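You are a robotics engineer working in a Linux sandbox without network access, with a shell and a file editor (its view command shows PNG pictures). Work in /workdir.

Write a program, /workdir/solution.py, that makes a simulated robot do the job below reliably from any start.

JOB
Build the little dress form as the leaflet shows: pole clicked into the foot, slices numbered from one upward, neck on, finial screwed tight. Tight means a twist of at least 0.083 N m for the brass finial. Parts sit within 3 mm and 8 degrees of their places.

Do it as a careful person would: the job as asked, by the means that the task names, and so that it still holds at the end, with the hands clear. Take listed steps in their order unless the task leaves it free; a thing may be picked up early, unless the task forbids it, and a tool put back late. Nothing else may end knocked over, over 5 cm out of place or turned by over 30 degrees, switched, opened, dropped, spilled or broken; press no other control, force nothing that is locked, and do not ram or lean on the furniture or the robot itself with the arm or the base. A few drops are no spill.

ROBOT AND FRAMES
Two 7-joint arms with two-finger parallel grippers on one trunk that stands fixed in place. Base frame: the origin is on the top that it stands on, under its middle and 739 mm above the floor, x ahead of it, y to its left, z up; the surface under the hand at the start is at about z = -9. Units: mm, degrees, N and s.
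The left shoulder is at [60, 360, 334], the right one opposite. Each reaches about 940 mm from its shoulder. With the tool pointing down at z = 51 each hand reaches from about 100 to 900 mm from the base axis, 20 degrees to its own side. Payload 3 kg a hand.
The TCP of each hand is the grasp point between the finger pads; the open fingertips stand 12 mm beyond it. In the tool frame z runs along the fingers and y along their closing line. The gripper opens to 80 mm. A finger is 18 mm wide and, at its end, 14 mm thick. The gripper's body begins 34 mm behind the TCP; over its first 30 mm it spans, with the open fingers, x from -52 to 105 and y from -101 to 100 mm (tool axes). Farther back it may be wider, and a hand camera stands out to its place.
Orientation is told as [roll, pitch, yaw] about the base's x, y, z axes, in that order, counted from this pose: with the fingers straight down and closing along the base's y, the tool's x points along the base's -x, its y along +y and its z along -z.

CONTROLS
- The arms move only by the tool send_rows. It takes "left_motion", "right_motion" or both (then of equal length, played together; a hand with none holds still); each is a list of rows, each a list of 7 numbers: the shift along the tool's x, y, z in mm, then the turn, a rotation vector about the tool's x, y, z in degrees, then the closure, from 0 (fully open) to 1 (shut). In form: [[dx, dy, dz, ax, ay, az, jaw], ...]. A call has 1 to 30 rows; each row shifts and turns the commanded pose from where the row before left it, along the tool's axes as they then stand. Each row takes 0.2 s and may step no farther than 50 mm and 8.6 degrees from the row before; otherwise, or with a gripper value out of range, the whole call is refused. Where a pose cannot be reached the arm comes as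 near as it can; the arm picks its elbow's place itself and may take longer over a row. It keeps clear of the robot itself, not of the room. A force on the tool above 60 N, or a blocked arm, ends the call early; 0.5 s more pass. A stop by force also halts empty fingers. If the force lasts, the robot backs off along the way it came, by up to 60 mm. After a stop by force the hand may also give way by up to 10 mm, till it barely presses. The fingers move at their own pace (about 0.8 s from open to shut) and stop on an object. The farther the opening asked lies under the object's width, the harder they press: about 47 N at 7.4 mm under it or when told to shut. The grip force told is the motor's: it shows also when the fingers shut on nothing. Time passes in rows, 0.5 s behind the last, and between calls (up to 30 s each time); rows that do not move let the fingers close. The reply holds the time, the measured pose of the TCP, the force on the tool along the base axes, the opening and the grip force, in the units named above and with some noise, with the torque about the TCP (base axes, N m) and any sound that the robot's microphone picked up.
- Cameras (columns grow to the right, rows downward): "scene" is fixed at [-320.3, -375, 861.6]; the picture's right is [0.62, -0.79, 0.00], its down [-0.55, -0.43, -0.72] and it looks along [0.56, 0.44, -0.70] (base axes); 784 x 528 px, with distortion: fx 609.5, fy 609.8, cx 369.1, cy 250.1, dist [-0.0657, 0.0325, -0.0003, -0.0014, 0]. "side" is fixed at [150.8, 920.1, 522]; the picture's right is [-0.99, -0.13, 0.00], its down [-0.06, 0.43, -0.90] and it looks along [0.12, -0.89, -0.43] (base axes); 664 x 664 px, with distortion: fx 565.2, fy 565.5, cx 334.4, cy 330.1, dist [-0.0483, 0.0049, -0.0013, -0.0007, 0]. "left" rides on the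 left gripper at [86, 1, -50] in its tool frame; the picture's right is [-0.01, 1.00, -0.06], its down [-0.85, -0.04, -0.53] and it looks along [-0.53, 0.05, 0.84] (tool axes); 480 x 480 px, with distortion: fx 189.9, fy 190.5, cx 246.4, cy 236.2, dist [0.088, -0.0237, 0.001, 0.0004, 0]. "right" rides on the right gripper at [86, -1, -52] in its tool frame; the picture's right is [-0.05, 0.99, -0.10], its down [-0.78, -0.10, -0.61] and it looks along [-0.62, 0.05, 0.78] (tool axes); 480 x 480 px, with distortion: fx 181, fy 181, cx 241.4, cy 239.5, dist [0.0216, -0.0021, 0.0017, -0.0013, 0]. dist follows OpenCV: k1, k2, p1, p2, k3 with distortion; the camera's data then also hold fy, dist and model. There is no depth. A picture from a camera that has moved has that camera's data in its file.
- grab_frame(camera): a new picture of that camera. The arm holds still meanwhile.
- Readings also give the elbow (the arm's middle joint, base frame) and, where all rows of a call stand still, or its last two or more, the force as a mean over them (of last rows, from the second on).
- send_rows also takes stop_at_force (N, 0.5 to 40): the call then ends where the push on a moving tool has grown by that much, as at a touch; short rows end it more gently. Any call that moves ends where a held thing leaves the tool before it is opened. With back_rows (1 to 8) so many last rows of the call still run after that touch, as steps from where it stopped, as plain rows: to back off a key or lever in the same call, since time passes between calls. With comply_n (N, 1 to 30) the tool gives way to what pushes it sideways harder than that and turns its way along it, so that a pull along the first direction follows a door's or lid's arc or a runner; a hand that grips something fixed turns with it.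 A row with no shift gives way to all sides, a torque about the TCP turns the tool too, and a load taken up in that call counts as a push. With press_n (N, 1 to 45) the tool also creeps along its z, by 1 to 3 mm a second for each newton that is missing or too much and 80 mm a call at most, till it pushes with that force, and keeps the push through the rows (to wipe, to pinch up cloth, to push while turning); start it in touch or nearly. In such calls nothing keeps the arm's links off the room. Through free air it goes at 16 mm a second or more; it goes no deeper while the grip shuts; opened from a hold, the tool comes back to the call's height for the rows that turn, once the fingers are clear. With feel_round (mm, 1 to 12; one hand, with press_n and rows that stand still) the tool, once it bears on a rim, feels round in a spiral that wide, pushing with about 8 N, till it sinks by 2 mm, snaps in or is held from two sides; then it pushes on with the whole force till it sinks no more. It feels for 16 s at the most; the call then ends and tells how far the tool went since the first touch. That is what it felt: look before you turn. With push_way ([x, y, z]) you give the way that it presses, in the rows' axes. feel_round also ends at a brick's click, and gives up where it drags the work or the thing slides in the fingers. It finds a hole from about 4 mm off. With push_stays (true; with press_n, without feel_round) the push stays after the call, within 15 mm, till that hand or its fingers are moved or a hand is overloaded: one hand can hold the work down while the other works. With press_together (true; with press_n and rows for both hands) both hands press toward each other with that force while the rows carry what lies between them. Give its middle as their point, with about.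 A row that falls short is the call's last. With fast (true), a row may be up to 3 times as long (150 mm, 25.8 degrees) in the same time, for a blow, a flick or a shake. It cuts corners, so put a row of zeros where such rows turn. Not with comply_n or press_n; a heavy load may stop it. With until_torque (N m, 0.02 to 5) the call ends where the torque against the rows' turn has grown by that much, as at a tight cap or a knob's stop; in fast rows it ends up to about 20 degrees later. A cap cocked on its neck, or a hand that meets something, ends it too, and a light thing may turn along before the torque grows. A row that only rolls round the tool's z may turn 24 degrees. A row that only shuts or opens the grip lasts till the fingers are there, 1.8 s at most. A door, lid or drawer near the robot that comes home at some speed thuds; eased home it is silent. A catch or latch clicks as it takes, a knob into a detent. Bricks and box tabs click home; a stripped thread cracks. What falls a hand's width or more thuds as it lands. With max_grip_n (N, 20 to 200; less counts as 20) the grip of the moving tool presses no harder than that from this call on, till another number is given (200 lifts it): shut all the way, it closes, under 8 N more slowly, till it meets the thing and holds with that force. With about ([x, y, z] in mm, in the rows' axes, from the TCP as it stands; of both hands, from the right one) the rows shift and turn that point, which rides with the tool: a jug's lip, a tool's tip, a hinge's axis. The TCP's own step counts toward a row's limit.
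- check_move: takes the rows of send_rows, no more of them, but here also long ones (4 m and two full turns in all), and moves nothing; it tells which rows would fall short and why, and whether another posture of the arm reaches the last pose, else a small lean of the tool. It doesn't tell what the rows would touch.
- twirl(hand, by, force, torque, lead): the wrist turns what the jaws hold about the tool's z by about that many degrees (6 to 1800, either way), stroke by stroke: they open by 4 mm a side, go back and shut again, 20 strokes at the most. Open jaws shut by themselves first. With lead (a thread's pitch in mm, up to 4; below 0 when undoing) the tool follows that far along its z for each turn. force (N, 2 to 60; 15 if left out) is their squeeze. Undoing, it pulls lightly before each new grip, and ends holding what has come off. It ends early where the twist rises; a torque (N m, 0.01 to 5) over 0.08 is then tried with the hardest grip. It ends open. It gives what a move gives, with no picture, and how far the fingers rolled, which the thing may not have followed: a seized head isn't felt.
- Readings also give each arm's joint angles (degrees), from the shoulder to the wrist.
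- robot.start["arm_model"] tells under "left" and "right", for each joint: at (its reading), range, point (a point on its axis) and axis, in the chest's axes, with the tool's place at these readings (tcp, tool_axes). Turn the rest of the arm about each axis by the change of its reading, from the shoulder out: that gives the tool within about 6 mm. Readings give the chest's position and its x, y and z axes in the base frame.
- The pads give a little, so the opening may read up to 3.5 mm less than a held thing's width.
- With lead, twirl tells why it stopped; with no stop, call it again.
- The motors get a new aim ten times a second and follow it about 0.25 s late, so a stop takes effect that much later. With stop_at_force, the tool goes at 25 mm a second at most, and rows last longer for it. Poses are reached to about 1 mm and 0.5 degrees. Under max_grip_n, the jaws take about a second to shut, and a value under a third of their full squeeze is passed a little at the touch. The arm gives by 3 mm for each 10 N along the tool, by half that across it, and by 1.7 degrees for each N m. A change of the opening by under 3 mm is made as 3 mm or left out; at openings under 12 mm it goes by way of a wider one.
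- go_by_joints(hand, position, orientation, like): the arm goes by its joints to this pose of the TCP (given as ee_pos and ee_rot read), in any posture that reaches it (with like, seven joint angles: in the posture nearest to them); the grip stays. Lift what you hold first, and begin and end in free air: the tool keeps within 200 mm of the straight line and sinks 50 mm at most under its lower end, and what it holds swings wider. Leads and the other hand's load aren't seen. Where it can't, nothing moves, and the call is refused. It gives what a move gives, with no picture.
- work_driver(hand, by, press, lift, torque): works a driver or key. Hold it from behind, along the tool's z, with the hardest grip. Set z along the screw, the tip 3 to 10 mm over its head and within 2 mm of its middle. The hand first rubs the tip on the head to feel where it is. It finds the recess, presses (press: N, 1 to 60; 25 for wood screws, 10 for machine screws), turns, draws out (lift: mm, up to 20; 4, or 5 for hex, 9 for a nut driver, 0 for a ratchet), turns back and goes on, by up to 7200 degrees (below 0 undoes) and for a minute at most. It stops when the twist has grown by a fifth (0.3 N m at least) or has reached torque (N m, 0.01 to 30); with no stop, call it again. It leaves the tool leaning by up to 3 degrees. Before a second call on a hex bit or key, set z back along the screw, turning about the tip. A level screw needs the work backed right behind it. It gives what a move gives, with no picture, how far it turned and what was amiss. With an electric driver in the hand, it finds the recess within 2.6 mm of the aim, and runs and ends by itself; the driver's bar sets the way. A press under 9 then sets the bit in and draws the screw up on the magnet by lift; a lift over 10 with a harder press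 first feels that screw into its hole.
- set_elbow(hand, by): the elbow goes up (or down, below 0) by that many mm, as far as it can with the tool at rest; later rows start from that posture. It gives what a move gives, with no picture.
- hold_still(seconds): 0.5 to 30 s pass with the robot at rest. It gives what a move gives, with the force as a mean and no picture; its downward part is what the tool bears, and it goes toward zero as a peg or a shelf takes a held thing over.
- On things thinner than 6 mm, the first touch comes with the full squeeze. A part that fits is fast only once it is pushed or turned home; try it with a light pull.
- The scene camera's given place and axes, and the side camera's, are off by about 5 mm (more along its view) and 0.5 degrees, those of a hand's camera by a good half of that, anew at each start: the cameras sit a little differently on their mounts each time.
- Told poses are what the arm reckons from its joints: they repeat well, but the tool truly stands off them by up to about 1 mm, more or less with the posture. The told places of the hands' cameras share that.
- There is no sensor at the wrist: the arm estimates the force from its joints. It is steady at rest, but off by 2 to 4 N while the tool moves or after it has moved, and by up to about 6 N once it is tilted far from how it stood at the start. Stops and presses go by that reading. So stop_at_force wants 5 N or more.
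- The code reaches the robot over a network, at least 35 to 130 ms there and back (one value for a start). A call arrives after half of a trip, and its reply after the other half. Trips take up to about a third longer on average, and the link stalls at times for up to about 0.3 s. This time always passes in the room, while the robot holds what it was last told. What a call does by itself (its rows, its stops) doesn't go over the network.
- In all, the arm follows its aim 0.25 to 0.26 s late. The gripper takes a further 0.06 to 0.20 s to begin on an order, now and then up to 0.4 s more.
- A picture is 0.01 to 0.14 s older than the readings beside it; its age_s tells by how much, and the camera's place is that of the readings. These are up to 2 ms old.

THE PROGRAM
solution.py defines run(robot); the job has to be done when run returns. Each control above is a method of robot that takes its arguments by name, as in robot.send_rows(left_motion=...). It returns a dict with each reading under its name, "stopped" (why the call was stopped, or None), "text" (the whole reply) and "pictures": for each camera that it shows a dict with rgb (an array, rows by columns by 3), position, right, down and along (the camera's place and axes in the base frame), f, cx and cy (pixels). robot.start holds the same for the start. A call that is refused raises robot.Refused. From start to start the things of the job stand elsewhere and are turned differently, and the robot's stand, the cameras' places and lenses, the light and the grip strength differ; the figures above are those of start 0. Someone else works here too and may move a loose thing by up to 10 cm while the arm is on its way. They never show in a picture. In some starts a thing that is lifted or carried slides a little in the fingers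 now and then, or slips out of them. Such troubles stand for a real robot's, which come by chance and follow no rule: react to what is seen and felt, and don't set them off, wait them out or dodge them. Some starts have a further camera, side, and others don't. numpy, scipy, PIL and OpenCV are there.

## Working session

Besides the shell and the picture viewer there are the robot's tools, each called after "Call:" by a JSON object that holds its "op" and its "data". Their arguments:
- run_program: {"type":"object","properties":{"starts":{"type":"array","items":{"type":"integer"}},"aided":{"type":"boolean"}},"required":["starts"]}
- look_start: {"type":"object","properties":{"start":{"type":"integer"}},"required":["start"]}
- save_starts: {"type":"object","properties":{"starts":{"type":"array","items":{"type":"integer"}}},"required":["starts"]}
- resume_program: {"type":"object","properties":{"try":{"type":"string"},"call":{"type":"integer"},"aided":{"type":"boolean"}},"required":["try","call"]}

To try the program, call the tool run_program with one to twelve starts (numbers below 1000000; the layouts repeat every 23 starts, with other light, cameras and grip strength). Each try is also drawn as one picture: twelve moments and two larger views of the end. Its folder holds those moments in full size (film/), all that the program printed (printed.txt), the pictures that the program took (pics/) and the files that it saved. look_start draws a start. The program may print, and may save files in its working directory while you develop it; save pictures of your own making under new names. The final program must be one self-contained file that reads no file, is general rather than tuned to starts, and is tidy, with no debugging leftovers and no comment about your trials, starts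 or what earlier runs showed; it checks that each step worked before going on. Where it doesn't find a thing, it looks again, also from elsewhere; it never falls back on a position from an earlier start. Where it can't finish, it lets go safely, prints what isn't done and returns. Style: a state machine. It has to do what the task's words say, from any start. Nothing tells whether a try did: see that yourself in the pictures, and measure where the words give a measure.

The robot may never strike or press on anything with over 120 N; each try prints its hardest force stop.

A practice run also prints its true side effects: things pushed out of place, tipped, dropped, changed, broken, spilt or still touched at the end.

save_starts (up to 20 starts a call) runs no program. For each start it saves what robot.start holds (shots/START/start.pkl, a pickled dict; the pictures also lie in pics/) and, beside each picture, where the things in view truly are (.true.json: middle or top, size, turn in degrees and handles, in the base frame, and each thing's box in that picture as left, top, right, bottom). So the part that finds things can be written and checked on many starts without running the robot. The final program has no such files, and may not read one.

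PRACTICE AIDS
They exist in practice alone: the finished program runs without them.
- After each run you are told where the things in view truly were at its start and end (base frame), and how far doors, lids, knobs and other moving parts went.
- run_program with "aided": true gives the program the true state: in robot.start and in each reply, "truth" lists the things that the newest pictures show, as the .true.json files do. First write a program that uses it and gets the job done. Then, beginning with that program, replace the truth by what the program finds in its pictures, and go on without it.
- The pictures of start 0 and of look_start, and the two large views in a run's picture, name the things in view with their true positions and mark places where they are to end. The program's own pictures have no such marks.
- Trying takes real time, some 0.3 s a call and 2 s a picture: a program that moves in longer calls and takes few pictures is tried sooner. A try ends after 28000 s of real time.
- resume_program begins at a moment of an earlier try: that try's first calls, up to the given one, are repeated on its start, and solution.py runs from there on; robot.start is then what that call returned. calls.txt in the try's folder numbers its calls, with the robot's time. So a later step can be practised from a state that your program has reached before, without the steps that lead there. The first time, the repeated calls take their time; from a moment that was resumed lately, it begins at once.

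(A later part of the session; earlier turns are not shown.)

```bash
cd /workdir && cat src/35_finding.py src/40_kinematics.py
```

```text
# ---------------------------------------------------------------- finding the things

@cache
def pattern(name):
    """The look of the marks on a shape's top, at one pixel to the millimetre."""
    fine, (a, b) = 8, (25, 12) if name in SLICES else (12, 9)
    marks = SHAPES[name].marks
    canvas = np.zeros(((2 * b + 1) * fine, (2 * a + 1) * fine), np.float32)
    for group, level in ((marks[:1], marks[0][1] or -0.15), (marks[1:], marks[-1][1] * 0.9)):
        cv2.fillPoly(canvas, [((loop[:, :2] + [a + 0.5, b + 0.5]) * fine).astype(np.int32) for loop, _ in group], level)
    return cv2.GaussianBlur(cv2.resize(canvas, (2 * a + 1, 2 * b + 1), interpolation=cv2.INTER_AREA), (0, 0), 0.9)


def read_marks(view, names, T, scale, reach, turns):
    """For each name, how like its marks the picture is around the pose T, and the pose where it is most so."""
    b, a = np.array(pattern(names[0]).shape) // 2 + reach
    x, y = np.meshgrid(np.arange(-a, a + 1.0), np.arange(-b, b + 1.0))
    top = np.stack([x, y, np.full(x.shape, SHAPES[names[0]].height)], -1) * scale
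    best = dict.fromkeys(names, (0.0, T))
    for turn in turns:
        turned = T @ pose(angles=(0, 0, turn))
        points = apply(turned, top)
        patch, shown = sample(view.light, view.project(points)[0]), view.shows(points)
        covered = cv2.matchTemplate(shown.astype(np.float32), np.ones_like(pattern(names[0])), cv2.TM_CCORR)
        for name in names:
            likeness = cv2.matchTemplate(patch, pattern(name), cv2.TM_CCOEFF_NORMED)
            _, score, _, spot = cv2.minMaxLoc(likeness * (covered > 0.9 * pattern(name).size))
            if score > best[name][0]:
                best[name] = score, turned @ pose([*(np.array(spot) - reach) * scale, 0])
    return best


def turn_to_marks(body, views, reach):
    """Turns a round body so that its hole lies as the views show it, and tells how like a hole that is."""
    turns = span(87, 6)
    scores = [np.mean([read_marks(view, [body.name], body.T, body.scale, reach, [turn])[body.name][0] for view in views] or 0)
              for turn in turns]
    body.T = body.T @ pose(angles=(0, 0, turns[np.argmax(scores)]))
    return max(scores)


def best_views(views, point, count):
    """The views that show a point in most detail."""
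    around = point + disc(22, 0, 6)
    return sorted([view for view in views if view.shows(around).all()], key=lambda view: -view.detail(point))[:count]


class Map:
    """What views agree on, as seen from above at one height."""

    STEP = 2.5

    def __init__(self, views, height):
        x, y = np.meshgrid(np.arange(30, 660, self.STEP), np.arange(-680, 760, self.STEP))
        self.points = np.stack([x, y, np.full(x.shape, height)], -1)
        self.warm, self.blue, self.dark, total = np.zeros((4, *x.shape))
        for view in views:
            weight = view.detail(self.points) * view.shows(self.points)
            pixels = view.project(self.points)[0]
            tint = sample(view.tint, pixels) - view.eye.cast
            self.warm += weight * (tint > 0.17)
            self.blue += weight * (tint < -0.17)
            self.dark += weight * (np.abs(tint) < 0.25) * (sample(view.light, pixels) < 0.8 * np.median(view.light))
            total += weight
        for layer in (self.warm, self.blue, self.dark):
            layer /= np.maximum(total, 0.15)

    def brush(self, radius):
        return cv2.getStructuringElement(cv2.MORPH_ELLIPSE, (2 * int(radius / self.STEP) + 1,) * 2)

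    def bulk(self, layer, radius):
        """Where a layer has room for a disc of that radius."""
        return cv2.morphologyEx((layer > 0.5).astype(np.uint8), cv2.MORPH_OPEN, self.brush(radius))

    def patches(self, mask):
        """The points of each connected patch of a mask, the largest first."""
        count, labels = cv2.connectedComponents(mask)
        return sorted((self.points[labels == k] for k in range(1, count)), key=len, reverse=True)

    def peaks(self, layer, inner, outer, least):
        """The middles of the patches that fill a disc of the inner radius and end before the outer one."""
        away = norm(np.stack(np.meshgrid(*[span(outer + 10, self.STEP)] * 2)), axis=0)
        core, ring = away < inner, (away > outer) & (away < outer + 10)
        score = cv2.filter2D(layer, -1, core / core.sum() - ring / ring.sum())
        score = cv2.GaussianBlur(score, (0, 0), inner / self.STEP / 3)
        tops = (score > least) & (score == cv2.dilate(score, self.brush(1.5 * inner)))
        return self.points[tops][np.argsort(-score[tops])]

    def without(self, layer, bodies, rim):
        """A layer with the ground that bodies stand on left out."""
        keep = np.ones(layer.shape, np.uint8)
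        for body in bodies:
            cells = (body.world(body.shape.points)[:, :2] - self.points[0, 0, :2]) / self.STEP
            cv2.fillConvexPoly(keep, cv2.convexHull(cells.round().astype(np.int32)), 0)
        return layer * cv2.erode(keep, self.brush(rim))


LEVEL = spread(3, 3, 0.05, 4)
LOOSE = spread(3, 4, 10, 5)
WIDE = (8, 6, 5, 4, 4, 3, 2.5, 2, 1.5)


def find_board(views):
    """The work board, with the cameras set right by its edges."""
    for eye in {view.eye for view in views}:
        eye.cast = np.median(np.concatenate([view.tint[view.clear > 0] for view in views if view.eye is eye]))
    layout = Map(views, 0.0)
    for patch in layout.patches(layout.bulk(layout.blue, 14))[:1]:
        middle, sides, turn = cv2.minAreaRect(patch[:, :2].astype(np.float32))
        board = Body("board", SHAPES["board"], pose([*middle, -2], (0, 0, wrap(turn + 90 * (sides[0] > sides[1]), 180))),
                     max(sides) / 2 / BOARD[1])
        sweep(board, views, [], span(16, 4), span(16, 4), span(8, 4), [0], [0], span(2, 0.7))
        share = fit([board], views, [spread(5, 5, 0.05, 2)], reaches=WIDE, calibrate=True)[0]
        if share > 0.3 and 0.85 < board.scale < 1.2:
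            return board
    return None


def settle(body, views, room):
    """Fits a part that may lie askew, lays it flat if it all but is, and tells how well it fits."""
    others = room.others(body.name)
    share = fit([body], views, [LOOSE], others)[0]
    floor = room.floor(body.T[None, :3, 3], rim=0)[0]
    if tilt_of(body.T) * body.shape.outline[:, 0].max() < 120 and abs(body.T[2, 3] - floor) < 2.5:
        body.T = pose([*body.T[:2, 3], floor], (0, 0, yaw_of(body.T)))
        share = fit([body], views, [spread(2, 0.5, 0.05, 3)], others, reaches=(3, 2, 1.5))[0]
    return share


def find_form(views, room, count):
    """The foot, with so many parts on it."""
    layout = Map(views, room.board[2, 3] + 12)
    found = []
    for spot in room.near_board(layout.peaks(layout.dark + layout.warm * (count > 1), 42, 58, 0.2), 60)[:3 + count // 2]:
        form = Body("form", form_shape(count), pose([*spot[:2], room.board[2, 3]]), room.scale)
        seen = best_views(views, spot, 6)
        foot = Body("foot", SHAPES["foot"], form.T, room.scale)
        sweep(foot, seen, [], span(24, 2), span(24, 2), [0], [0], [0], [0])
        fit([foot], seen, [spread(3, 0.5, 0.05, 0.01)], reaches=(4, 4))
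        if count:
            turned = [form.at(foot.T @ pose(angles=(0, 0, turn))) for turn in range(0, 180, 10)]
            form = max(turned, key=lambda body: sweep(body, seen[:4], [], *[[0]] * 6))
        else:
            turn_to_marks(foot, seen[:3], 3)
            form.T = foot.T
        found.append((fit([form], seen, [spread(2, 0.5, 0.05, 4)], reaches=(3, 2, 1.5))[0], form))
        if found[-1][0] > 0.6:
            break
    return likeliest(found, 0.35)


def find_leaflet(views, room):
    """The leaflet stands beyond the board."""
    T = room.board @ pose([BOARD[0] * room.scale + 40, 0, room.table - room.board[2, 3]])
    leaflet = Body("leaflet", SHAPES["leaflet"], T)
    sweep(leaflet, views, [], span(42, 3), [0], [0], [0], [0], span(9, 0.75))
    sweep(leaflet, views, [], span(9, 3), span(140, 3), [0], [0], [0], span(1.5, 0.75))
    return likeliest([(fit([leaflet], views, [spread(5, 1, 0.05, 2)])[0], leaflet)], 0.3)


def find_clutter(views, room):
    """Low mounds over whatever large, warm-coloured things lie beside the board."""
    layout = Map(views, room.table + 25)
    beside = np.abs(apply(inv(room.board), layout.points)[..., 1]) < 630
    mounds = []
    for patch in layout.patches(layout.bulk(layout.warm * beside, 55)):
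        rim = cv2.convexHull(patch[:, :2].astype(np.float32))[:, 0]
        mounds.append(Body("clutter", Shape([Solid(np.c_[rim, np.zeros(len(rim))], np.c_[
            0.55 * rim + 0.45 * patch[:, :2].mean(0), np.full(len(rim), 95)])]), pose((0, 0, room.table))))
    return {("clutter", k): mound for k, mound in enumerate(mounds)}


def likeliest(found, least):
    share, body = max(found, key=lambda pair: pair[0], default=(0, None))
    return body if share > least else None


def find_parts(views, room, names):
    """Those of the named slices, neck and finial that the views show lying about."""
    layout = Map(views, room.board[2, 3] + 10)
    warm = layout.without(layout.warm, [room.things[name] for name in ("leaflet", "holder", "form")], 4)
    found = find_slices(views, room, room.near_board(layout.peaks(warm, 22, 45, 0.45), 190)[:16])
    warm = layout.without(warm, found.values(), 5)
    for name, (share, body) in find_knobs(views, room, room.near_board(layout.peaks(warm, 11, 20, 0.3), 190)).items():
        found[name] = body
    return {name: found[name] for name in names if name in found}


def lying(name, spot, room):
    return Body(name, SHAPES[name], pose([*spot[:2], room.floor(spot[None], rim=10)[0]]), room.scale)


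def find_slices(views, room, spots):
    scores, guesses = np.zeros((len(spots), len(SLICES))), []
    for row, spot in zip(scores, spots):
        reads = [read_marks(view, SLICES, lying(1, spot, room).T, room.scale, 12, span(86, 8))
                 for view in best_views(views, spot, 3)]
        guesses.append({number: max((read[number] for read in reads), key=lambda pair: pair[0], default=None)
                        for number in SLICES})
        row[:] = [np.mean([read[number][0] for read in reads] or 0) for number in SLICES]
    tried = {}
    for row, guess, spot in zip(scores, guesses, spots):
        seen = best_views(views, spot, 5)
        for k in np.flatnonzero(row > max(0.45, row.max() - 0.12)):
            body = Body(SLICES[k], SHAPES[SLICES[k]], guess[SLICES[k]][1], room.scale)
            share = settle(body, seen, room)
            row[k] += 1 + share if share > 0.45 else 0
            tried[tuple(spot), k] = body
    found = {}
    for j, k in zip(*linear_sum_assignment(scores * (scores > 1), maximize=True)):
        body = tried.get((tuple(spots[j]), k))
        if scores[j, k] > 1 and all(flat_gap(body.T, other.T) > 25 for other in found.values()):
            found[SLICES[k]] = body
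    return found


def find_knobs(views, room, spots):
    """The neck and the finial, each with how well it fits."""
    found = {}
    clutter = [body for body in room.things.values() if body.name == "clutter"]
    for spot in [spot for spot in spots if all(body.gap(spot[None])[0] > 15 for body in clutter)][:8]:
        seen, tried = best_views(views, spot, 6), []
        for name in ("neck", "finial") if seen else ():
            body = lying(name, spot, room)
            sweep(body, seen, [], span(9, 1.5), span(9, 1.5), [0], [0], [0], [0])
            if name == "neck":
                turn_to_marks(body, seen[:3], 5)
            sweep(body, seen, [], span(3, 1.5), span(3, 1.5), span(3, 3), span(16, 8), span(16, 8), [0])
            tried.append((settle(body, seen, room), body))
        share, body = max(tried, key=lambda pair: pair[0], default=(0, None))
        if DEBUG: print('   knob', spot, [float(round(t[0], 2)) for t in tried])
        if share > max(0.5, found.get(body and body.name, [0])[0]):
            found[body.name] = share, body
    return found


def take_stock(views, room, count):
    """Fills the room with what the views show, so many parts being on the form."""
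    board = find_board(views)
    if board is None:
        raise Trouble("the work board is not in sight")
    room.furnish(board.T, board.scale)
    holder = Body("holder", SHAPES["holder"], board.T @ pose(HOLDER_ON_BOARD * board.scale, (0, 0, 90)), board.scale)
    fixed = {"holder": holder, "leaflet": find_leaflet(views, room), "form": find_form(views, room, count)}
    for name, body in fixed.items():
        if body is None:
            raise Trouble(f"the {name} is not in sight")
    room.things = fixed | find_clutter(views, room)
    room.things.update(find_parts(views, room, ORDER[count:]))
    if not count:
        room.things.update(find_pole(views, room))
    bodies = [board] + [body for body in room.things.values() if body.name not in ("leaflet", "clutter")]
    fit(bodies, views, [LOOSE if tilt_of(body.T) > 0.5 else LEVEL for body in bodies], reaches=(3, 3, 2, 2, 1.5), calibrate=True)
    room.furnish(board.T, board.scale)


def find_pole(views, room):
    pole = Body("pole", SHAPES["pole"], moved(room.things["holder"].T, 4 * UP), room.scale)
    share = fit([pole], views, [spread(2, 1, 1, 4)], room.others("pole"))[0]
    return {"pole": pole} if share > 0.4 else {}


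def recognise(body, view, others, slack):
    """Fits a part to one close view, and tells whether it is there and is the part that it was taken for."""
    share = fit([body], [view], [slack], others, (6, 5, 4, 3, 2, 2, 1.5))[0]
    if DEBUG: print("   recognise", body.name, round(share, 2))
    if body.name not in SLICES:
        return share > 0.4
    reads = {number: read[0] for number, read in read_marks(view, SLICES, body.T, body.scale, 2, [0]).items()}
    if DEBUG: print("   reads", np.round(list(reads.values()), 2))
    return share > 0.4 and reads[body.name] > max(reads.values()) - 0.02


def find_mounted(name, views, form):
    """How far over its place on the form the views show a part; infinite if it is not there."""
    seat = form.T @ pose(SEATS[name] * form.scale * UP)
    body = Body(name, SHAPES[name], seat, form.scale)
    sweep(body, views, [form], [0], [0], range(0, 9, 2), [0], [0], span(3, 3))
    share = fit([body], views, [spread(0.6, 3, 1, 3)], [form], (3.4, 3, 2, 2, 1.5))[0]
    if DEBUG: print("   mounted", name, round(share, 2), between(seat, body.T)[:3])
    return body.T[2, 3] - seat[2, 3] if share > 0.55 else np.inf


def study_form(form, count, view, others):
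    """Fits the form, with so many parts on it, to a close view, and tells whether it is there. The pole's top counts most."""
    share = fit([form], [view], [spread(2, 0.1, 0.05, 3)], others)[0]
    if count:
        tip = Body("tip", SHAPES["tip"], form.T, form.scale)
        top = [Body(name, SHAPES[name], form.T @ pose((SEATS[name] * form.scale - 1) * UP), form.scale)
               for name in ORDER[1:count][-1:]]
        tip_share = fit([tip], [view], [spread(1.5, 0.3, 0.02, 3)], top + others, (4, 3, 2, 2, 1.5))[0]
        if DEBUG: print("   form %.2f tip %.2f" % (share, tip_share), between(form.T, tip.T)[:3])
        if tip_share > 0.45:
            form.T = tip.T
    return share > 0.35


def load_guesses(body, view):
    """Where a part in the fingers may be: as it was, or slid and swung by a little or by more."""
    yield body.at(body.T)
    swing = min(4, 100 / body.height)
    for far in (1, 3):
        guess = body.at(body.T)
        sweep(guess, [view], [], span(4 * far, far), span(2, 1), span(4 * far, far), span(swing, swing),
              span(2 * swing * far, swing * far), span(3 * far, 3 * far))
        yield guess
    for drop, pitch in product((0, -5), (0, 15, -15, 35, -35)) if body.name in SLICES else ():
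        T = body.T @ pose(drop * UP, (0, pitch, 0))
        yield body.at(read_marks(view, [body.name], T, body.scale, 30, span(48, 4))[body.name][1])


def study_load(held, view):
    """The part in the fingers where a view shows it, with its pose in the tool's frame; None if it is not there."""
    found = []
    for body in load_guesses(held.at(view.tool @ held.T), view):
        fit([body], [view], [spread(2, 2, 3, 3)], reaches=(3.4,) * 4 if len(found) < 3 else (8, 6, 5, 3.4, 3.4))
        found.append((fit([body], [view], [spread(1, 1, 1, 2)], reaches=(3, 2, 2, 1.5, 1.5))[0], body))
        if DEBUG: print("   load", len(found), round(found[-1][0], 2), between(DOWN, inv(view.tool) @ body.T)[:3])
        if max(share for share, _ in found) > 0.8 - 0.04 * min(len(found), 3):
            break
    body = likeliest(found, 0.4)
    return body and body.at(inv(view.tool) @ body.T)


DEBUG = False


# ---------------------------------------------------------------- arm model

DOWN = np.diag([-1.0, 1.0, -1.0, 1.0])


def tool_pose(position, angles=(0, 0, 0)):
    return pose(position, angles) @ DOWN


def balls(*groups):
    """Rows of x, y, z and radius from pairs of points and their radius."""
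    return np.vstack([np.c_[np.atleast_2d(points), np.full(len(np.atleast_2d(points)), radius)]
                      for points, radius in groups])


def finger_balls(opening):
    half = opening / 2
    one = balls((corners([-7, 0, 7], [half + 2, half + 12], [10, 3, -4]), 2),
                (corners([-5, 5], [half + 10], [-12]), 7), (corners([0], [half + 15], [-25]), 12))
    return np.vstack([one, one * [1, -1, 1, 1]])


def palm_balls(camera):
    return balls((corners([-10, 10], np.linspace(-79, 79, 9), [-56, -82]), 22),
                 (corners([-9, 9], [-91, -70, 70, 91], [-44]), 10),
                 (corners([-36], [0], [-51, -75]), 17), (corners([0], [0], [-115, -140]), 47),
                 (corners([0], [-55, 55], [-125]), 35),
                 (row_of([36, 0, -76], camera, 4), 10), (camera + [5, 0, -6], 19))


HAND_ROUGH = balls((corners([0], [-60, 0, 60], [-70, -120]), 52), (corners([0], [-35, 35], [-15]), 32), ([80, 0, -60], 32))
ROBOT_GAP = 10.0


class Chain:
    """The joints and links of one arm. Joint angles are in degrees, one posture to a row."""

    def __init__(self, model, chest):
        self.rest = np.array(model["at"], float)
        self.low, self.high = np.array(model["range"], float).T
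        self.points = apply(chest, np.array(model["point"], float))
        axes = np.array(model["axis"], float) @ chest[:3, :3].T
        self.axes = axes / norm(axes, axis=1)[:, None]
        tool = pose(model["tcp"])
        tool[:3, :3] = Rotation.from_matrix(np.transpose(model["tool_axes"])).as_matrix()
        self.tool = chest @ tool
        self.shoulder = self.points[0]
        self.sense = np.sign(self.axes[0, 2])
        self.skin = self.link_balls()

    def link_balls(self):
        """Balls that cover each link at the rest posture, from the shoulder to the wrist."""
        shoulder, _, upper, elbow, wrist, _, _ = self.points
        up, across, along, hinge, ahead, inward, out = self.axes * self.sense
        neck = self.tool[:3, 3] - 207 * self.tool[:3, 2]
        return [
            balls((row_of(shoulder - 190 * up, shoulder - 90 * up, 3), 60),
                  (row_of(shoulder - 72 * across, shoulder + 72 * across, 5), 57)),
            balls((row_of(shoulder + 70 * along, upper - 110 * along, 4), 60)),
            balls((upper - 65 * along, 58), (row_of(elbow - 55 * hinge, elbow + 55 * hinge, 3), 57)),
            balls((row_of(wrist - 330 * ahead, wrist - 280 * ahead, 2), 58)),
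            balls((row_of(wrist - 230 * ahead, wrist - 185 * ahead + 15 * inward, 2), 56),
                  (row_of(wrist - 140 * ahead + 50 * inward, wrist - 45 * ahead + 85 * inward, 4), 42),
                  (row_of(wrist + 35 * inward, wrist + 75 * inward, 2), 56)),
            balls((row_of(wrist, neck, 3), 53), (neck - 35 * self.tool[:3, 2], 50))]

    def links(self, q):
        """How each link has moved from the rest posture."""
        T, out = np.eye(4), []
        for point, axis, turn in zip(self.points, self.axes, np.radians(q - self.rest).T):
            step = np.tile(np.eye(4), (len(q), 1, 1))
            step[:, :3, :3] = Rotation.from_rotvec(turn[:, None] * axis).as_matrix()
            step[:, :3, 3] = point - step[:, :3, :3] @ point
            T = T @ step
            out.append(T)
        return np.stack(out, 1)

    def forward(self, q):
        return self.links(q)[:, 6] @ self.tool

    def cover(self, q, hand):
        """The balls of the links and the hand for each posture: their middles, radii and link numbers."""
        links = self.links(q)
        links[:, 6] = links[:, 6] @ self.tool
        groups = [*self.skin, hand]
        middles = [apply_each(links[:, k], group[:, :3]) for k, group in enumerate(groups)]
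        numbers = np.concatenate([np.full(len(group), k) for k, group in enumerate(groups)])
        return np.concatenate(middles, 1), np.vstack(groups)[:, 3], numbers

    def solve(self, goals, swivel=0.0):
        """Elbow-up postures for tool poses, and how many degrees each keeps from the joints' limits."""
        goals = np.asarray(goals)
        out = goals[:, :2, 3] - self.shoulder[:2]
        bearing = np.degrees(np.arctan2(out[:, 1], out[:, 0]))
        yaw = np.degrees(np.arctan2(-goals[:, 0, 1], goals[:, 1, 1]))
        q = np.tile([0.0, 10, 0, 130, 0, 45, 0], (len(goals), 1))
        q[:, 0], q[:, 2], q[:, 6] = self.sense * bearing - swivel, swivel, self.sense * wrap(bearing - yaw)
        free = [0, 1, 3, 4, 5, 6]
        for _ in range(12):
            links = self.links(q)
            tool = links[:, 6] @ self.tool
            turn = Rotation.from_matrix(goals[:, :3, :3] @ tool[:, :3, :3].transpose(0, 2, 1)).as_rotvec()
            miss = np.c_[goals[:, :3, 3] - tool[:, :3, 3], 300 * turn]
            axes = np.einsum("nkij,kj->nki", links[:, :, :3, :3], self.axes)
            points = np.einsum("nkij,kj->nki", links[:, :, :3, :3], self.points) + links[:, :, :3, 3]
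            J = np.concatenate([np.cross(axes, tool[:, None, :3, 3] - points), 300 * axes], 2)[:, free]
            step = np.degrees(np.linalg.solve(J @ J.transpose(0, 2, 1) + 30 * np.eye(6), J @ miss[..., None]))[..., 0]
            q[:, free] += step / np.maximum(1, np.abs(step).max(1) / 25)[:, None]
        middle = (self.low[6] + self.high[6]) / 2
        q[:, 6] = middle + wrap(q[:, 6] - middle)
        spare = np.minimum(q - self.low, self.high - q).min(1)
        return q, np.where(norm(miss, axis=1) < 0.5, spare, -90)
```

```bash
cd /workdir && cat src/50_room.py src/55_grips.py
```

```text
# ---------------------------------------------------------------- the room and the ways through it

class Trouble(Exception):
    """A step did not go as it should."""


def block(name, xs, ys, zs, T=np.eye(4)):
    return Body(name, Shape([Solid(corners(xs, ys, zs))]), T)


class Room:
    """What is known of everything that the arms have to keep clear of."""

    GIVE = 3.0  # surfaces count as this much lower, so that fingertips may come down close to them

    def __init__(self, shoulders):
        self.things = {}
        self.table, self.board, self.scale = 0.0, None, 1.0
        self.plates = [(shoulder + [-30, 0, -333], (132, 98)) for shoulder in shoulders]
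        post = Shape([Solid(disc(55, -20, 16), disc(52, 64, 16)), Solid(corners([-115, 66], [-28, 28], [86, 101]), disc(32, 64, 16)),
                      Solid(disc(20, 100, 16), disc(20, 700, 16) - [150, 0, 0])])
        base = Shape([Solid(disc(104, -333, 32), disc(104, -185, 32), disc(75, -155, 32))])
        self.stand = [Body("stand", post, np.eye(4))] + [Body("stand", base, pose(shoulder)) for shoulder in shoulders] + [
            block("plate", [-a, a], [-b, b], [-20, -self.GIVE], pose(top)) for top, (a, b) in self.plates]
        self.around = [block("bench", [100, 800], [-700, 700], [-20, 195]),
                       Body("bench", Shape([Solid(corners([500, 800], [-700, 700], [195]),
                                                  corners([550, 800], [-700, 700], [275]))]), np.eye(4)),
                       block("wall", [-800, 800], [-900, -490], [-20, 1200]),
                       block("shelf", [330, 900], [-900, 900], [790, 1200])]

    def furnish(self, board, scale):
        """Sets the table, the walls and the shelf by the work board. Its x points away from the robot."""
        self.board, self.scale, self.table = board, scale, board[2, 3] - BOARD[2] * scale
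        depth, length = BOARD[:2] * scale
        self.around = [block("table", [-900, 900], [-1200, 1200], [-200, -BOARD[2] * scale - self.GIVE], board),
                       block("board", [-depth, depth], [-length, length], [-20, -self.GIVE], board),
                       block("wall", [-900, 900], [-1200, -635], [-20, 1200], board),
                       block("wall", [350, 900], [-1200, 1200], [-20, 1200], board),
                       block("shelf", [20, 900], [-1200, 1200], [795, 1200], board)]

    def others(self, name):
        return [body for other, body in self.things.items() if other != name]

    def over_board(self, points, rim):
        return (np.abs(apply(inv(self.board), points)[..., :2]) < BOARD[:2] * self.scale + rim).all(-1)

    def near_board(self, points, rim):
        return points[self.over_board(points, rim)]

    def floor(self, points, rim=3.0):
        """The height of the table, board or plate under each point, their rims taken so much farther out."""
        heights = np.full(points.shape[:-1], self.table)
        heights[self.over_board(points, rim)] = self.board[2, 3]
        for top, size in self.plates:
            heights[(np.abs(points - top)[..., :2] < np.add(size, rim)).all(-1)] = top[2]
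        return heights

    def gaps(self, middles, radii, skip=()):
        """The least gap between each set of balls and the room."""
        bodies = self.stand + self.around + [body for name, body in self.things.items() if name not in skip]
        return np.min([body.gap(middles, radii).min(-1) for body in bodies], 0)


class Arm:
    """One arm: its readings, its moves, and the planning of them."""

    MARGIN = 16.0
    SWIVELS = (0, 20, -20, 40, -40, 60, -60)

    def __init__(self, side, link):
        self.side, self.link = side, link
        self.outward = 1 if side == "left" else -1
        start = link.readings
        chest = pose(start["chest position"])
        chest[:3, :3] = np.transpose(start["chest axes"])
        self.chain = Chain(start["arm_model"][side], chest)
        self.eye = Eye(start["pictures"][side], self.T)
        self.palm = palm_balls(self.eye.mount[:3, 3])
        self.aim, self.opening = self.T, 80.0
        self.held = None  # the body in the fingers, with its pose in the tool's frame
        self.room = self.other = None
        self.park = tool_pose((480, 350 * self.outward, 450))
        self.park_q = self.chain.solve([self.park])[0][0]

    def reading(self, name):
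        return np.array(self.link.readings[f"{self.side}_{name}"], float)

    @property
    def T(self):
        return tool_pose(self.reading("ee_pos"), self.reading("ee_rot"))

    @property
    def q(self):
        return self.reading("joint angles")

    @property
    def width(self):
        return float(self.reading("width"))

    @property
    def gripping(self):
        return self.width > 6 and self.reading("finger_force") > 5

    @property
    def release(self):
        """The opening at which the fingers are clear of what they grip."""
        return min(80, self.width + (6 if self.held and by_wall(self.held) else 14))

    @property
    def stowed(self):
        return np.abs(self.q - self.park_q).max() < 10

    # planning

    def reluctance(self, body):
        """What it costs to use this arm rather than the other one."""
        return 1.5 * self.stowed + (body.T[1, 3] * self.outward < 0)

    def hand(self, opening=None):
        """Balls that cover the hand as it is, with its load, or else bare at a given opening."""
        groups = [finger_balls(self.width if opening is None else opening), self.palm]
        if self.held and opening is None:
            core = row_of(*self.held.world(np.outer([6, self.held.shape.height - 6], UP)), 12)
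            groups.append(balls((self.held.outline, 0), (core, 5)))
        return np.vstack(groups)

    def clearance(self, q, opening=None, skip=(), other_q=None):
        """The least gap between this arm and anything else, itself included, for each posture."""
        middles, radii, links = self.chain.cover(q, self.hand(opening))
        moving = links >= 2
        gaps = self.room.gaps(middles[:, moving], (radii + 8 * (links < 6))[moving], skip)
        other_q = self.other.q if other_q is None else other_q
        theirs, sizes, _ = self.other.chain.cover(other_q[None], HAND_ROUGH)
        apart = cdist(middles.reshape(-1, 3), theirs[0]).reshape(len(q), len(radii), -1) - radii[:, None] - sizes
        far, near = links >= 5, links <= 1
        own = norm(middles[:, far, None] - middles[:, None, near], axis=-1) - radii[far, None] - radii[near]
        return np.min([gaps, apart.min((1, 2)) - ROBOT_GAP, own.min((1, 2)) - ROBOT_GAP], 0)

    def postures(self, paths, **options):
        """For each path of tool poses: the best posture at each pose, its least clearance, and the cost of the swivel."""
        paths = np.asarray(paths)
        best = np.zeros((*paths.shape[:2], 7)), np.full(len(paths), -99.0), np.zeros(len(paths))
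        merit = np.full(len(paths), -99.0)
        for swivel in self.SWIVELS:
            cost = abs(swivel) / 8
            todo = np.flatnonzero(merit < self.MARGIN + 4 - cost)
            if not len(todo):
                break
            q, spare = self.chain.solve(paths[todo].reshape(-1, 4, 4), swivel)
            q, spare = q.reshape(len(todo), -1, 7), spare.reshape(len(todo), -1).min(1)
            good = (spare > 1.5) & (np.abs(np.diff(q, axis=1)) < 100).all((1, 2))
            if good.any():
                todo, q, spare = todo[good], q[good], spare[good]
                gaps = self.clearance(q.reshape(-1, 7), **options).reshape(len(todo), -1).min(1)
                worth = np.minimum(gaps, self.MARGIN + 4) - cost - np.maximum(8 - spare, 0)
                better = worth > merit[todo]
                merit[todo[better]] = worth[better]
                for store, values in zip(best, (q, gaps, np.full(len(todo), cost))):
                    store[todo[better]] = values[better]
        return best

    def roll_room(self, way):
        """By how many degrees the tool can roll where it stands, clockwise (way 1) or back (way -1)."""
        chain, turns = self.chain, np.arange(10, 300, 10)
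        q = self.q + np.outer(way * turns, np.eye(7)[6]) * np.sign(chain.axes[6] @ chain.tool[:3, 2])
        free = (np.minimum(q - chain.low, chain.high - q)[:, 6] > 20) & (self.clearance(q, 50, ["form"]) > 5)
        return 10 * np.append(free, False).argmin()

    def stations(self, ends, breadth):
        """Clear postures over and around two end postures; a greater breadth gives more, and more varied ones."""
        chance, poses = np.random.default_rng(breadth), []
        for T in self.chain.forward(ends):
            inward, yaw = np.array([340 - T[0, 3], -T[1, 3], 0]), yaw_of(T @ DOWN)
            for rise, share in product((0, 50, 110, 180, 260), (0, 0.3, 0.65)):
                if rise or share:
                    poses.append(moved(T if rise < 100 else tool_pose(T[:3, 3], (0, 0, yaw)), share * inward + [0, 0, rise]))
            for _ in range(40 * breadth):
                shift = chance.normal(0, 60, 3) + chance.random() * inward + [0, 0, chance.uniform(0, 260)]
                poses.append(tool_pose(T[:3, 3] + shift, (0, 0, yaw + chance.normal(0, 40))))
                poses.append(moved(T, chance.normal(0, 35, 3) + [0, 0, 30]))
        q, gaps, _ = self.postures(np.array([T for T in poses if T[2, 3] < 480])[:, None])
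        return q[gaps > self.MARGIN, 0]

    def route(self, goal, barred, breadth=0):
        """Postures that lead from here to a goal posture with straight joint moves between them."""
        ends = np.array([self.q, goal])
        nodes = np.vstack([ends, self.stations(ends, breadth)])
        slack = np.minimum(self.clearance(nodes) - 3, self.MARGIN)
        costs = 25 + norm((nodes[:, None] - nodes) * [1, 1, 0.5, 1, 0.3, 0.3, 0.3], axis=-1)
        for a, b in barred:
            costs[np.ix_(np.abs(nodes - a).max(1) < 6, np.abs(nodes - b).max(1) < 6)] = np.inf
        checked = set()
        while len(checked) < 400:
            lengths, before = dijkstra(costs, indices=0, return_predecessors=True)
            if np.isinf(lengths[1]):
                break
            path = [1]
            while path[0]:
                path.insert(0, before[path[0]])
            hops = set(zip(path, path[1:])) - checked
            if not hops:
                return nodes[path[1:]]
            for a, b in hops:
                share = np.linspace(0, 1, int(costs[a, b] / 2.5))
                least = np.minimum(slack[a] + 25 * share, slack[b] + 25 * (1 - share)).clip(max=self.MARGIN - 3)
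                if (self.clearance(nodes[a] + share[:, None] * (nodes[b] - nodes[a])) < least).any():
                    costs[a, b] = np.inf
                checked.add((a, b))
        if breadth < 2:
            return self.route(goal, barred, breadth + 1)
        raise Trouble(f"no clear way for the {self.side} arm")

    # moving

    def travel(self, T, q=None):
        """Goes through free air to a tool pose."""
        if q is None:
            q, gaps, _ = self.postures([[T]])
            if gaps[0] < 3:
                raise Trouble(f"no room for the {self.side} arm")
            q = q[0, 0]
        barred = []
        while len(barred) < 8:
            way = self.route(q, barred)
            for node, goal in zip(way, [*self.chain.forward(way)[:-1], T]):
                angles = Rotation.from_matrix((goal @ DOWN)[:3, :3]).as_euler("xyz", degrees=True)
                try:
                    reply = self.link.call("go_by_joints", hand=self.side, position=goal[:3, 3].tolist(),
                                           orientation=angles.tolist(), like=node.tolist())
                except self.link.robot.Refused:
                    barred.append((self.q, node))
                    break
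                self.aim = self.T if reply["stopped"] else goal
                if reply["stopped"]:
                    raise Trouble(f"the {self.side} arm was stopped on its way")
            else:
                return
        raise Trouble(f"the {self.side} arm was refused its way")

    def rows(self, rows, **options):
        """Sends rows of shift and turn at the present opening, and tells whether they were stopped or fell short."""
        jaw = 1 - self.opening / 80
        for first in range(0, len(rows), 30):
            motion = [[*map(float, row), jaw] for row in rows[first:first + 30]]
            reply = self.link.call("send_rows", **{f"{self.side}_motion": motion}, **options)
            if reply["stopped"] or "out of reach" in reply["text"]:
                self.aim = self.T
                return True
            for row in motion:
                self.aim = self.aim @ nudge(np.r_[row[:3], np.radians(row[3:6])])
        return False

    def slide(self, T, step=20.0, **options):
        """Goes straight to a tool pose, and tells whether it was stopped on the way."""
        shift, turn = np.split(between(self.aim, T), 2)
        count = int(max(norm(shift) / step, np.degrees(norm(turn)) / 6)) + 1
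        turned = Rotation.from_rotvec(np.arange(count)[:, None] * turn / count)
        return self.rows(np.c_[turned.inv().apply(shift / count), np.tile(np.degrees(turn) / count, (count, 1))], **options)

    def rise(self, height, step=20.0, **options):
        return self.slide(moved(self.aim, (0, 0, height)), step, **options)

    def withdraw(self, height):
        """Goes up, unless the hand is over everything already."""
        if self.aim[2, 3] < 260:
            self.rise(height)

    def slide_exactly(self, T):
        """Goes straight to a tool pose, and tries again while the readings put the tool or its load beside it."""
        point = self.held.T if self.held else np.eye(4)
        self.slide(T)
        for _ in range(2):
            if flat_gap(self.T @ point, T @ point) > 0.6:
                self.rise(3)
                self.slide(T)

    def roll(self, angle, step, axis=DOWN, **options):
        """Turns clockwise about the z of a pose in the tool's frame, and tells whether that was stopped."""
        shift, turn = np.split(between(np.eye(4), axis @ pose(angles=(0, 0, -np.sign(angle) * step)) @ inv(axis)), 2)
        return self.rows([np.r_[shift, np.degrees(turn)]] * int(abs(angle) / step), **options)

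    def stow(self):
        if not self.stowed:
            self.travel(self.park, self.park_q)

    def set_jaws(self, opening, squeeze=200):
        self.opening = float(np.clip(opening, 0, 80))
        self.rows(np.zeros((3, 6)), max_grip_n=squeeze)

    def let_go(self):
        if self.gripping:
            self.set_jaws(self.release)
        self.held = None

    def look(self, load=None):
        return View(self.link.robot.grab_frame(camera=self.side)["pictures"][self.side], self.eye, self.width, load)


class Link:
    """The robot, with its newest readings and the sounds that it has heard."""

    def __init__(self, robot):
        self.robot, self.readings, self.sounds = robot, dict(robot.start), ""

    def call(self, control, **arguments):
        reply = getattr(self.robot, control)(**arguments)
        self.readings.update(reply)
        self.sounds += str(reply.get("heard", ""))
        return reply


# ---------------------------------------------------------------- choosing grips

PAD = pose((0, 0, -6))  # the TCP, seen from the middle of the part of the pads that is used


class Hold(Enum):
    SIDES = auto()  # across the part
    LOW = auto()    # across a slice's bottom edge, which needs room under it
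    WALL = auto()   # with one fingertip's corner in a slice's hole and the other on its end


def cross_grips(name, low):
    if name in SLICES:
        height, skews, shifts = (2.7, span(10, 10), span(21, 3)) if low else (7.5, span(30, 10), span(12, 12))
        ways = [((shift, 0, height), side + skew, abs(skew) / 2 + abs(shift) / 3)
                for side, skew, shift in product((0, 180), skews, shifts)]
    elif name == "pole":
        ways = [((0, 0, 136), turn, turn % 180 / 15) for turn in range(0, 360, 90)]
    else:
        ways = [((0, 0, 7.5), turn, 0) for turn in range(0, 360, 15)]
    for (point, turn, cost), pitch in product(ways, span(180, 9)[1:]):
        pads = tool_pose(point, (0, 0, turn)) @ pose(angles=(0, pitch, 0))
        yield pads, 2 * np.abs((SHAPES[name].outline - point) @ pads[:3, 1]).max(), cost + max(pitch / 6, -pitch / 2.5)


def wall_grips(name):
    roll = 12 if SEAMS[name][0] < SEAMS[name - 1][0] else 7
    width = (SHAPES[name].outline[:, 0].max() - HOLE[0]) / np.cos(np.radians(roll))
    for end, side, pitch in product((0, 180), (90, -90), (18, 27, 36, 45, -18, -27, -36, -45)):
        rim = pose(angles=(0, 0, end)) @ pose((HOLE[0], 0, SLICE_HEIGHT), (0, roll, 0))
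        corner = tool_pose((width / 2, 0, -2.5), (0, 0, side)) @ pose((-3.2 / np.tan(np.radians(2 * pitch)), 0, 0), (0, pitch, 0))
        yield rim @ corner @ pose((9 * np.sign(pitch), 0, -6)), width, abs(pitch - 27) / 9


@cache
def grips(name, hold):
    """Ways to hold a part: the pads' poses in its frame, its widths between them, and how awkward each way is."""
    ways = wall_grips(name) if hold is Hold.WALL else cross_grips(name, hold is Hold.LOW)
    return [np.array(column) for column in zip(*ways)]


def finger_dip(room, tools, opening, rim=3.0):
    """How far the fingers at each tool pose would come below a hair's breadth over the floor."""
    fingers = np.vstack([finger_balls(opening), finger_balls(opening - 14)])
    middles = apply_each(tools, fingers[:, :3])
    return (room.floor(middles, rim) + 1.3 + fingers[:, 3] - middles[..., 2]).max(1).clip(min=0)


def reaches_under(body, tools):
    """Whether at each tool pose both fingertips come lower than a slice's underside, near its middle."""
    tips = body.local(apply_each(tools, corners(span(9, 3), [-body.breadth / 2, body.breadth / 2], [12])))
    return ((tips[..., 2] < -2) & (np.abs(tips[..., 0]) < 13)).reshape(len(tools), -1, 2).any(1).all(1)


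def way_out(tool):
    """The tool's poses from a grip up to free air."""
    lifted = moved(tool, (0, 0, 32))
    return [tool, lifted, lifted @ pose((0, 0, -30))]


class Grip(NamedTuple):
    arm: Arm
    hold: Hold
    pads: np.ndarray  # in the part's frame
    opening: float
    q: np.ndarray  # the posture in free air over the part

    def tool(self, body):
        tool = body.T @ self.pads @ PAD
        return moved(tool, (0, 0, finger_dip(self.arm.room, tool[None], self.opening)[0]))


def mount_ways(arm, form, held):
    """For each way round that a held part fits the form: the tool's poses to look from, at the entry, and at depth."""
    entry = SOCKET if held.name == "pole" else TIP
    depth = 3 if held.name == "finial" else min(26 + held.T[2, 3] - tilt_of(held.T) / 4,
                                                 (entry - SEATS[held.name] - 1) * form.scale)
    aside = held.shape.outline[:, 0].max() + 24
    ways = []
    for turn in range(0, 360, 30 if held.name == "finial" else 180):
        tool = form.T @ pose((0, 0, entry * form.scale), (0, 0, turn)) @ inv(held.T)
        back = tool[:3, :3] @ arm.eye.mount[:3, 3] * [-1, -1, 0]
        ways.append([moved(tool, aside * back / norm(back) + [0, 0, 14]), tool, moved(tool, (0, 0, -depth))])
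    return ways


def strain(gaps, costs):
    """What it costs to take ways with these clearances."""
    return np.where(gaps > 3, costs + np.maximum(8 - gaps, 0) / 2, np.inf)


def mount_costs(arm, form, loads, opening):
    """How awkward it is to put a part on the form, for each way that the hand may hold it."""
    fitting = [can_mount(held) for held in loads]
    if not any(fitting):
        return np.inf
    ways = np.array([mount_ways(arm, form, held) for held in loads])
    _, gaps, costs = arm.postures(ways.reshape(-1, 3, 4, 4), opening=opening, other_q=arm.other.park_q)
    return np.where(fitting, strain(gaps, costs).reshape(len(loads), -1).min(1), np.inf)


def by_wall(held):
    return held.name in SLICES and abs(held.T[1, 0]) > 0.85


def can_mount(held):
    """A slice's hole must be free, and the finial has to be turned, so it must lie along the tool."""
    return not by_wall(held) and held.T[2, 2] < -np.cos(np.radians(4 if held.name == "finial" else 75))


def choose_grip(arms, room, body, hold, shunned=()):
    """The handiest grip on a part, if possible one with which it can go straight onto the form; None if there is none."""
    pads, widths, costs = grips(body.name, hold)
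    skip = [body.name] if hold is Hold.WALL else []
    pads = pads.copy()
    pads[:, :3, 3] *= body.scale
    widths = widths * body.scale
    openings = widths.round(1) + 5 if hold is Hold.WALL else np.minimum(np.ceil(widths / 4 + 3) * 4, 80)
    tools = body.T @ pads @ PAD
    slants = np.degrees(np.arccos(-tools[:, 2, 2].clip(-1, 1)))
    costs = costs + slants / 12 + sum(8 * (np.abs(pads - grip.pads)[:, :3, :3].max((1, 2)) < 0.3) for grip in shunned)
    usable = (slants < 50) & (np.abs(tools[:, 2, 1]) < 0.4) & (widths < 74)
    batches = []
    for opening in np.unique(openings[usable]):
        which = np.flatnonzero(usable & (openings == opening))
        dips = finger_dip(room, tools[which], opening, rim=5.5 if hold is Hold.LOW else 3)
        tools[which, 2, 3] += dips
        costs[which] += dips ** 2 / 3
        deep = reaches_under(body, tools[which]) if hold is Hold.LOW else dips < (1 if skip else 6.5)
        for arm in arms:
            hand = arm.hand(opening)
            clear = which[deep & (room.gaps(apply_each(tools[which], hand[:, :3]), hand[:, 3], skip) > 3)]
            clear = clear[np.argsort(costs[clear])]
            batches += [(costs[clear[k]] + arm.reluctance(body), arm, opening, clear[k:k + 16]) for k in range(0, len(clear), 16)]
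    best, least = None, np.inf
    for bound, arm, opening, which in sorted(batches, key=lambda batch: batch[0]):
        if bound > least - 2:
            break
        q, gaps, swivels = arm.postures([way_out(tool) for tool in tools[which]], opening=opening, skip=skip,
                                        other_q=arm.other.park_q)
        totals = arm.reluctance(body) + costs[which] + strain(gaps, swivels)
        fair = totals < least
        if fair.any():
            loads = [body.at(inv(tool) @ body.T) for tool in tools[which[fair]]]
            totals[fair] += np.minimum(mount_costs(arm, room.things["form"], loads, opening), 20)
            k = totals.argmin()
            if totals[k] < least:
                best, least = Grip(arm, hold, pads[which[k]], opening, q[k, -1]), totals[k]
    choose_grip.cost = least
    return best


def cheapest(arm, ways, costs, **options):
    """Of ways that are each worth a cost, the best that an arm can take: its cost, its number and its last posture."""
    order, best = np.argsort(costs), (np.inf, None, None)
    for which in np.split(order, range(24, len(order), 24)):
        if not len(which) or costs[which[0]] > best[0] - 2:
            break
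        q, gaps, swivels = arm.postures([ways[k] for k in which], **options)
        totals = np.take(costs, which) + strain(gaps, swivels)
        if totals.min() < best[0]:
            best = totals.min(), which[totals.argmin()], q[totals.argmin(), -1]
    return best


def resting_places(arm, room, ledge):
    """Poses with room around them for the hand's load, each with a cost. On a ledge, half of a slice overhangs the board."""
    if arm.held.name == "pole":
        return [(room.things["holder"].T @ pose(4 * UP, (0, 0, turn)), 0) for turn in (0, 180)]
    if ledge:
        depth, length = BOARD[:2] * room.scale - 5
        places = [pose(spot) for spot in corners([depth, -depth], span(length - 30, 30), [0])]
        places += [pose(spot, (0, 0, 90)) for spot in corners(span(depth - 25, 20), [length, -length], [0])]
    else:
        places = [pose(spot) for spot in corners(span(80, 40), span(270, 45), [0])]
    places = room.board @ places
    spots = places[:, :3, 3]
    space = np.min([body.gap(spots + 8 * UP) for body in room.things.values()], 0)
    cramp = np.maximum(130 - room.gaps(spots[:, None] + 140 * UP, np.zeros(1)), 0)
    cramp += 3 * np.maximum(75 - space, 0) + norm(spots - arm.T[:3, 3], axis=1) / 5 + 1000 * (space < 48)
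    handy = (k for k in np.argsort(cramp)
             if choose_grip((arm, arm.other), room, arm.held.at(places[k]), Hold.LOW if ledge else Hold.SIDES))
    return [(places[k] @ pose(angles=(0, 0, turn)), cramp[k] / 10)
            for k in islice(handy, 8) for turn in range(0, 360, 180 if ledge else 45)]


def choose_rest(arm, room, ledge):
    """Where the hand can lay its load down as upright as may be: the tool's pose, and a posture over it."""
    held, opening = arm.held, arm.release
    tools, costs = [], []
    for (place, cost), lean in product(resting_places(arm, room, ledge), (0, 15, 30, 45, 58, 70)):
        tool = place @ inv(held.T)
        axis = np.cross(UP, tool[:3, 2])
        if lean <= np.degrees(np.arccos(-tool[2, 2].clip(-1, 1))):
            body = held.at(place.copy())
            body.T[:3, :3] = Rotation.from_rotvec(lean * axis / max(norm(axis), 1e-9), degrees=True).as_matrix() @ place[:3, :3]
            tools.append(moved(body.T, (place[2, 3] - body.outline[:, 2].min()) * UP) @ inv(held.T))
            costs.append(cost + lean / 2 + np.degrees(norm(between(arm.T, tool)[3:])) / 60)
    tools = [moved(tool, dip * UP) for tool, dip in zip(tools, finger_dip(room, np.array(tools), opening))]
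    _, k, q = cheapest(arm, [way_out(tool) for tool in tools], costs, opening=opening)
    if k is None and ledge:
        return choose_rest(arm, room, False)
    if k is None:
        raise Trouble(f"no place to lay {title(held.name)} down")
    return tools[k], q


def title(name):
    return f"slice {name}" if name in SLICES else f"the {name}"
```

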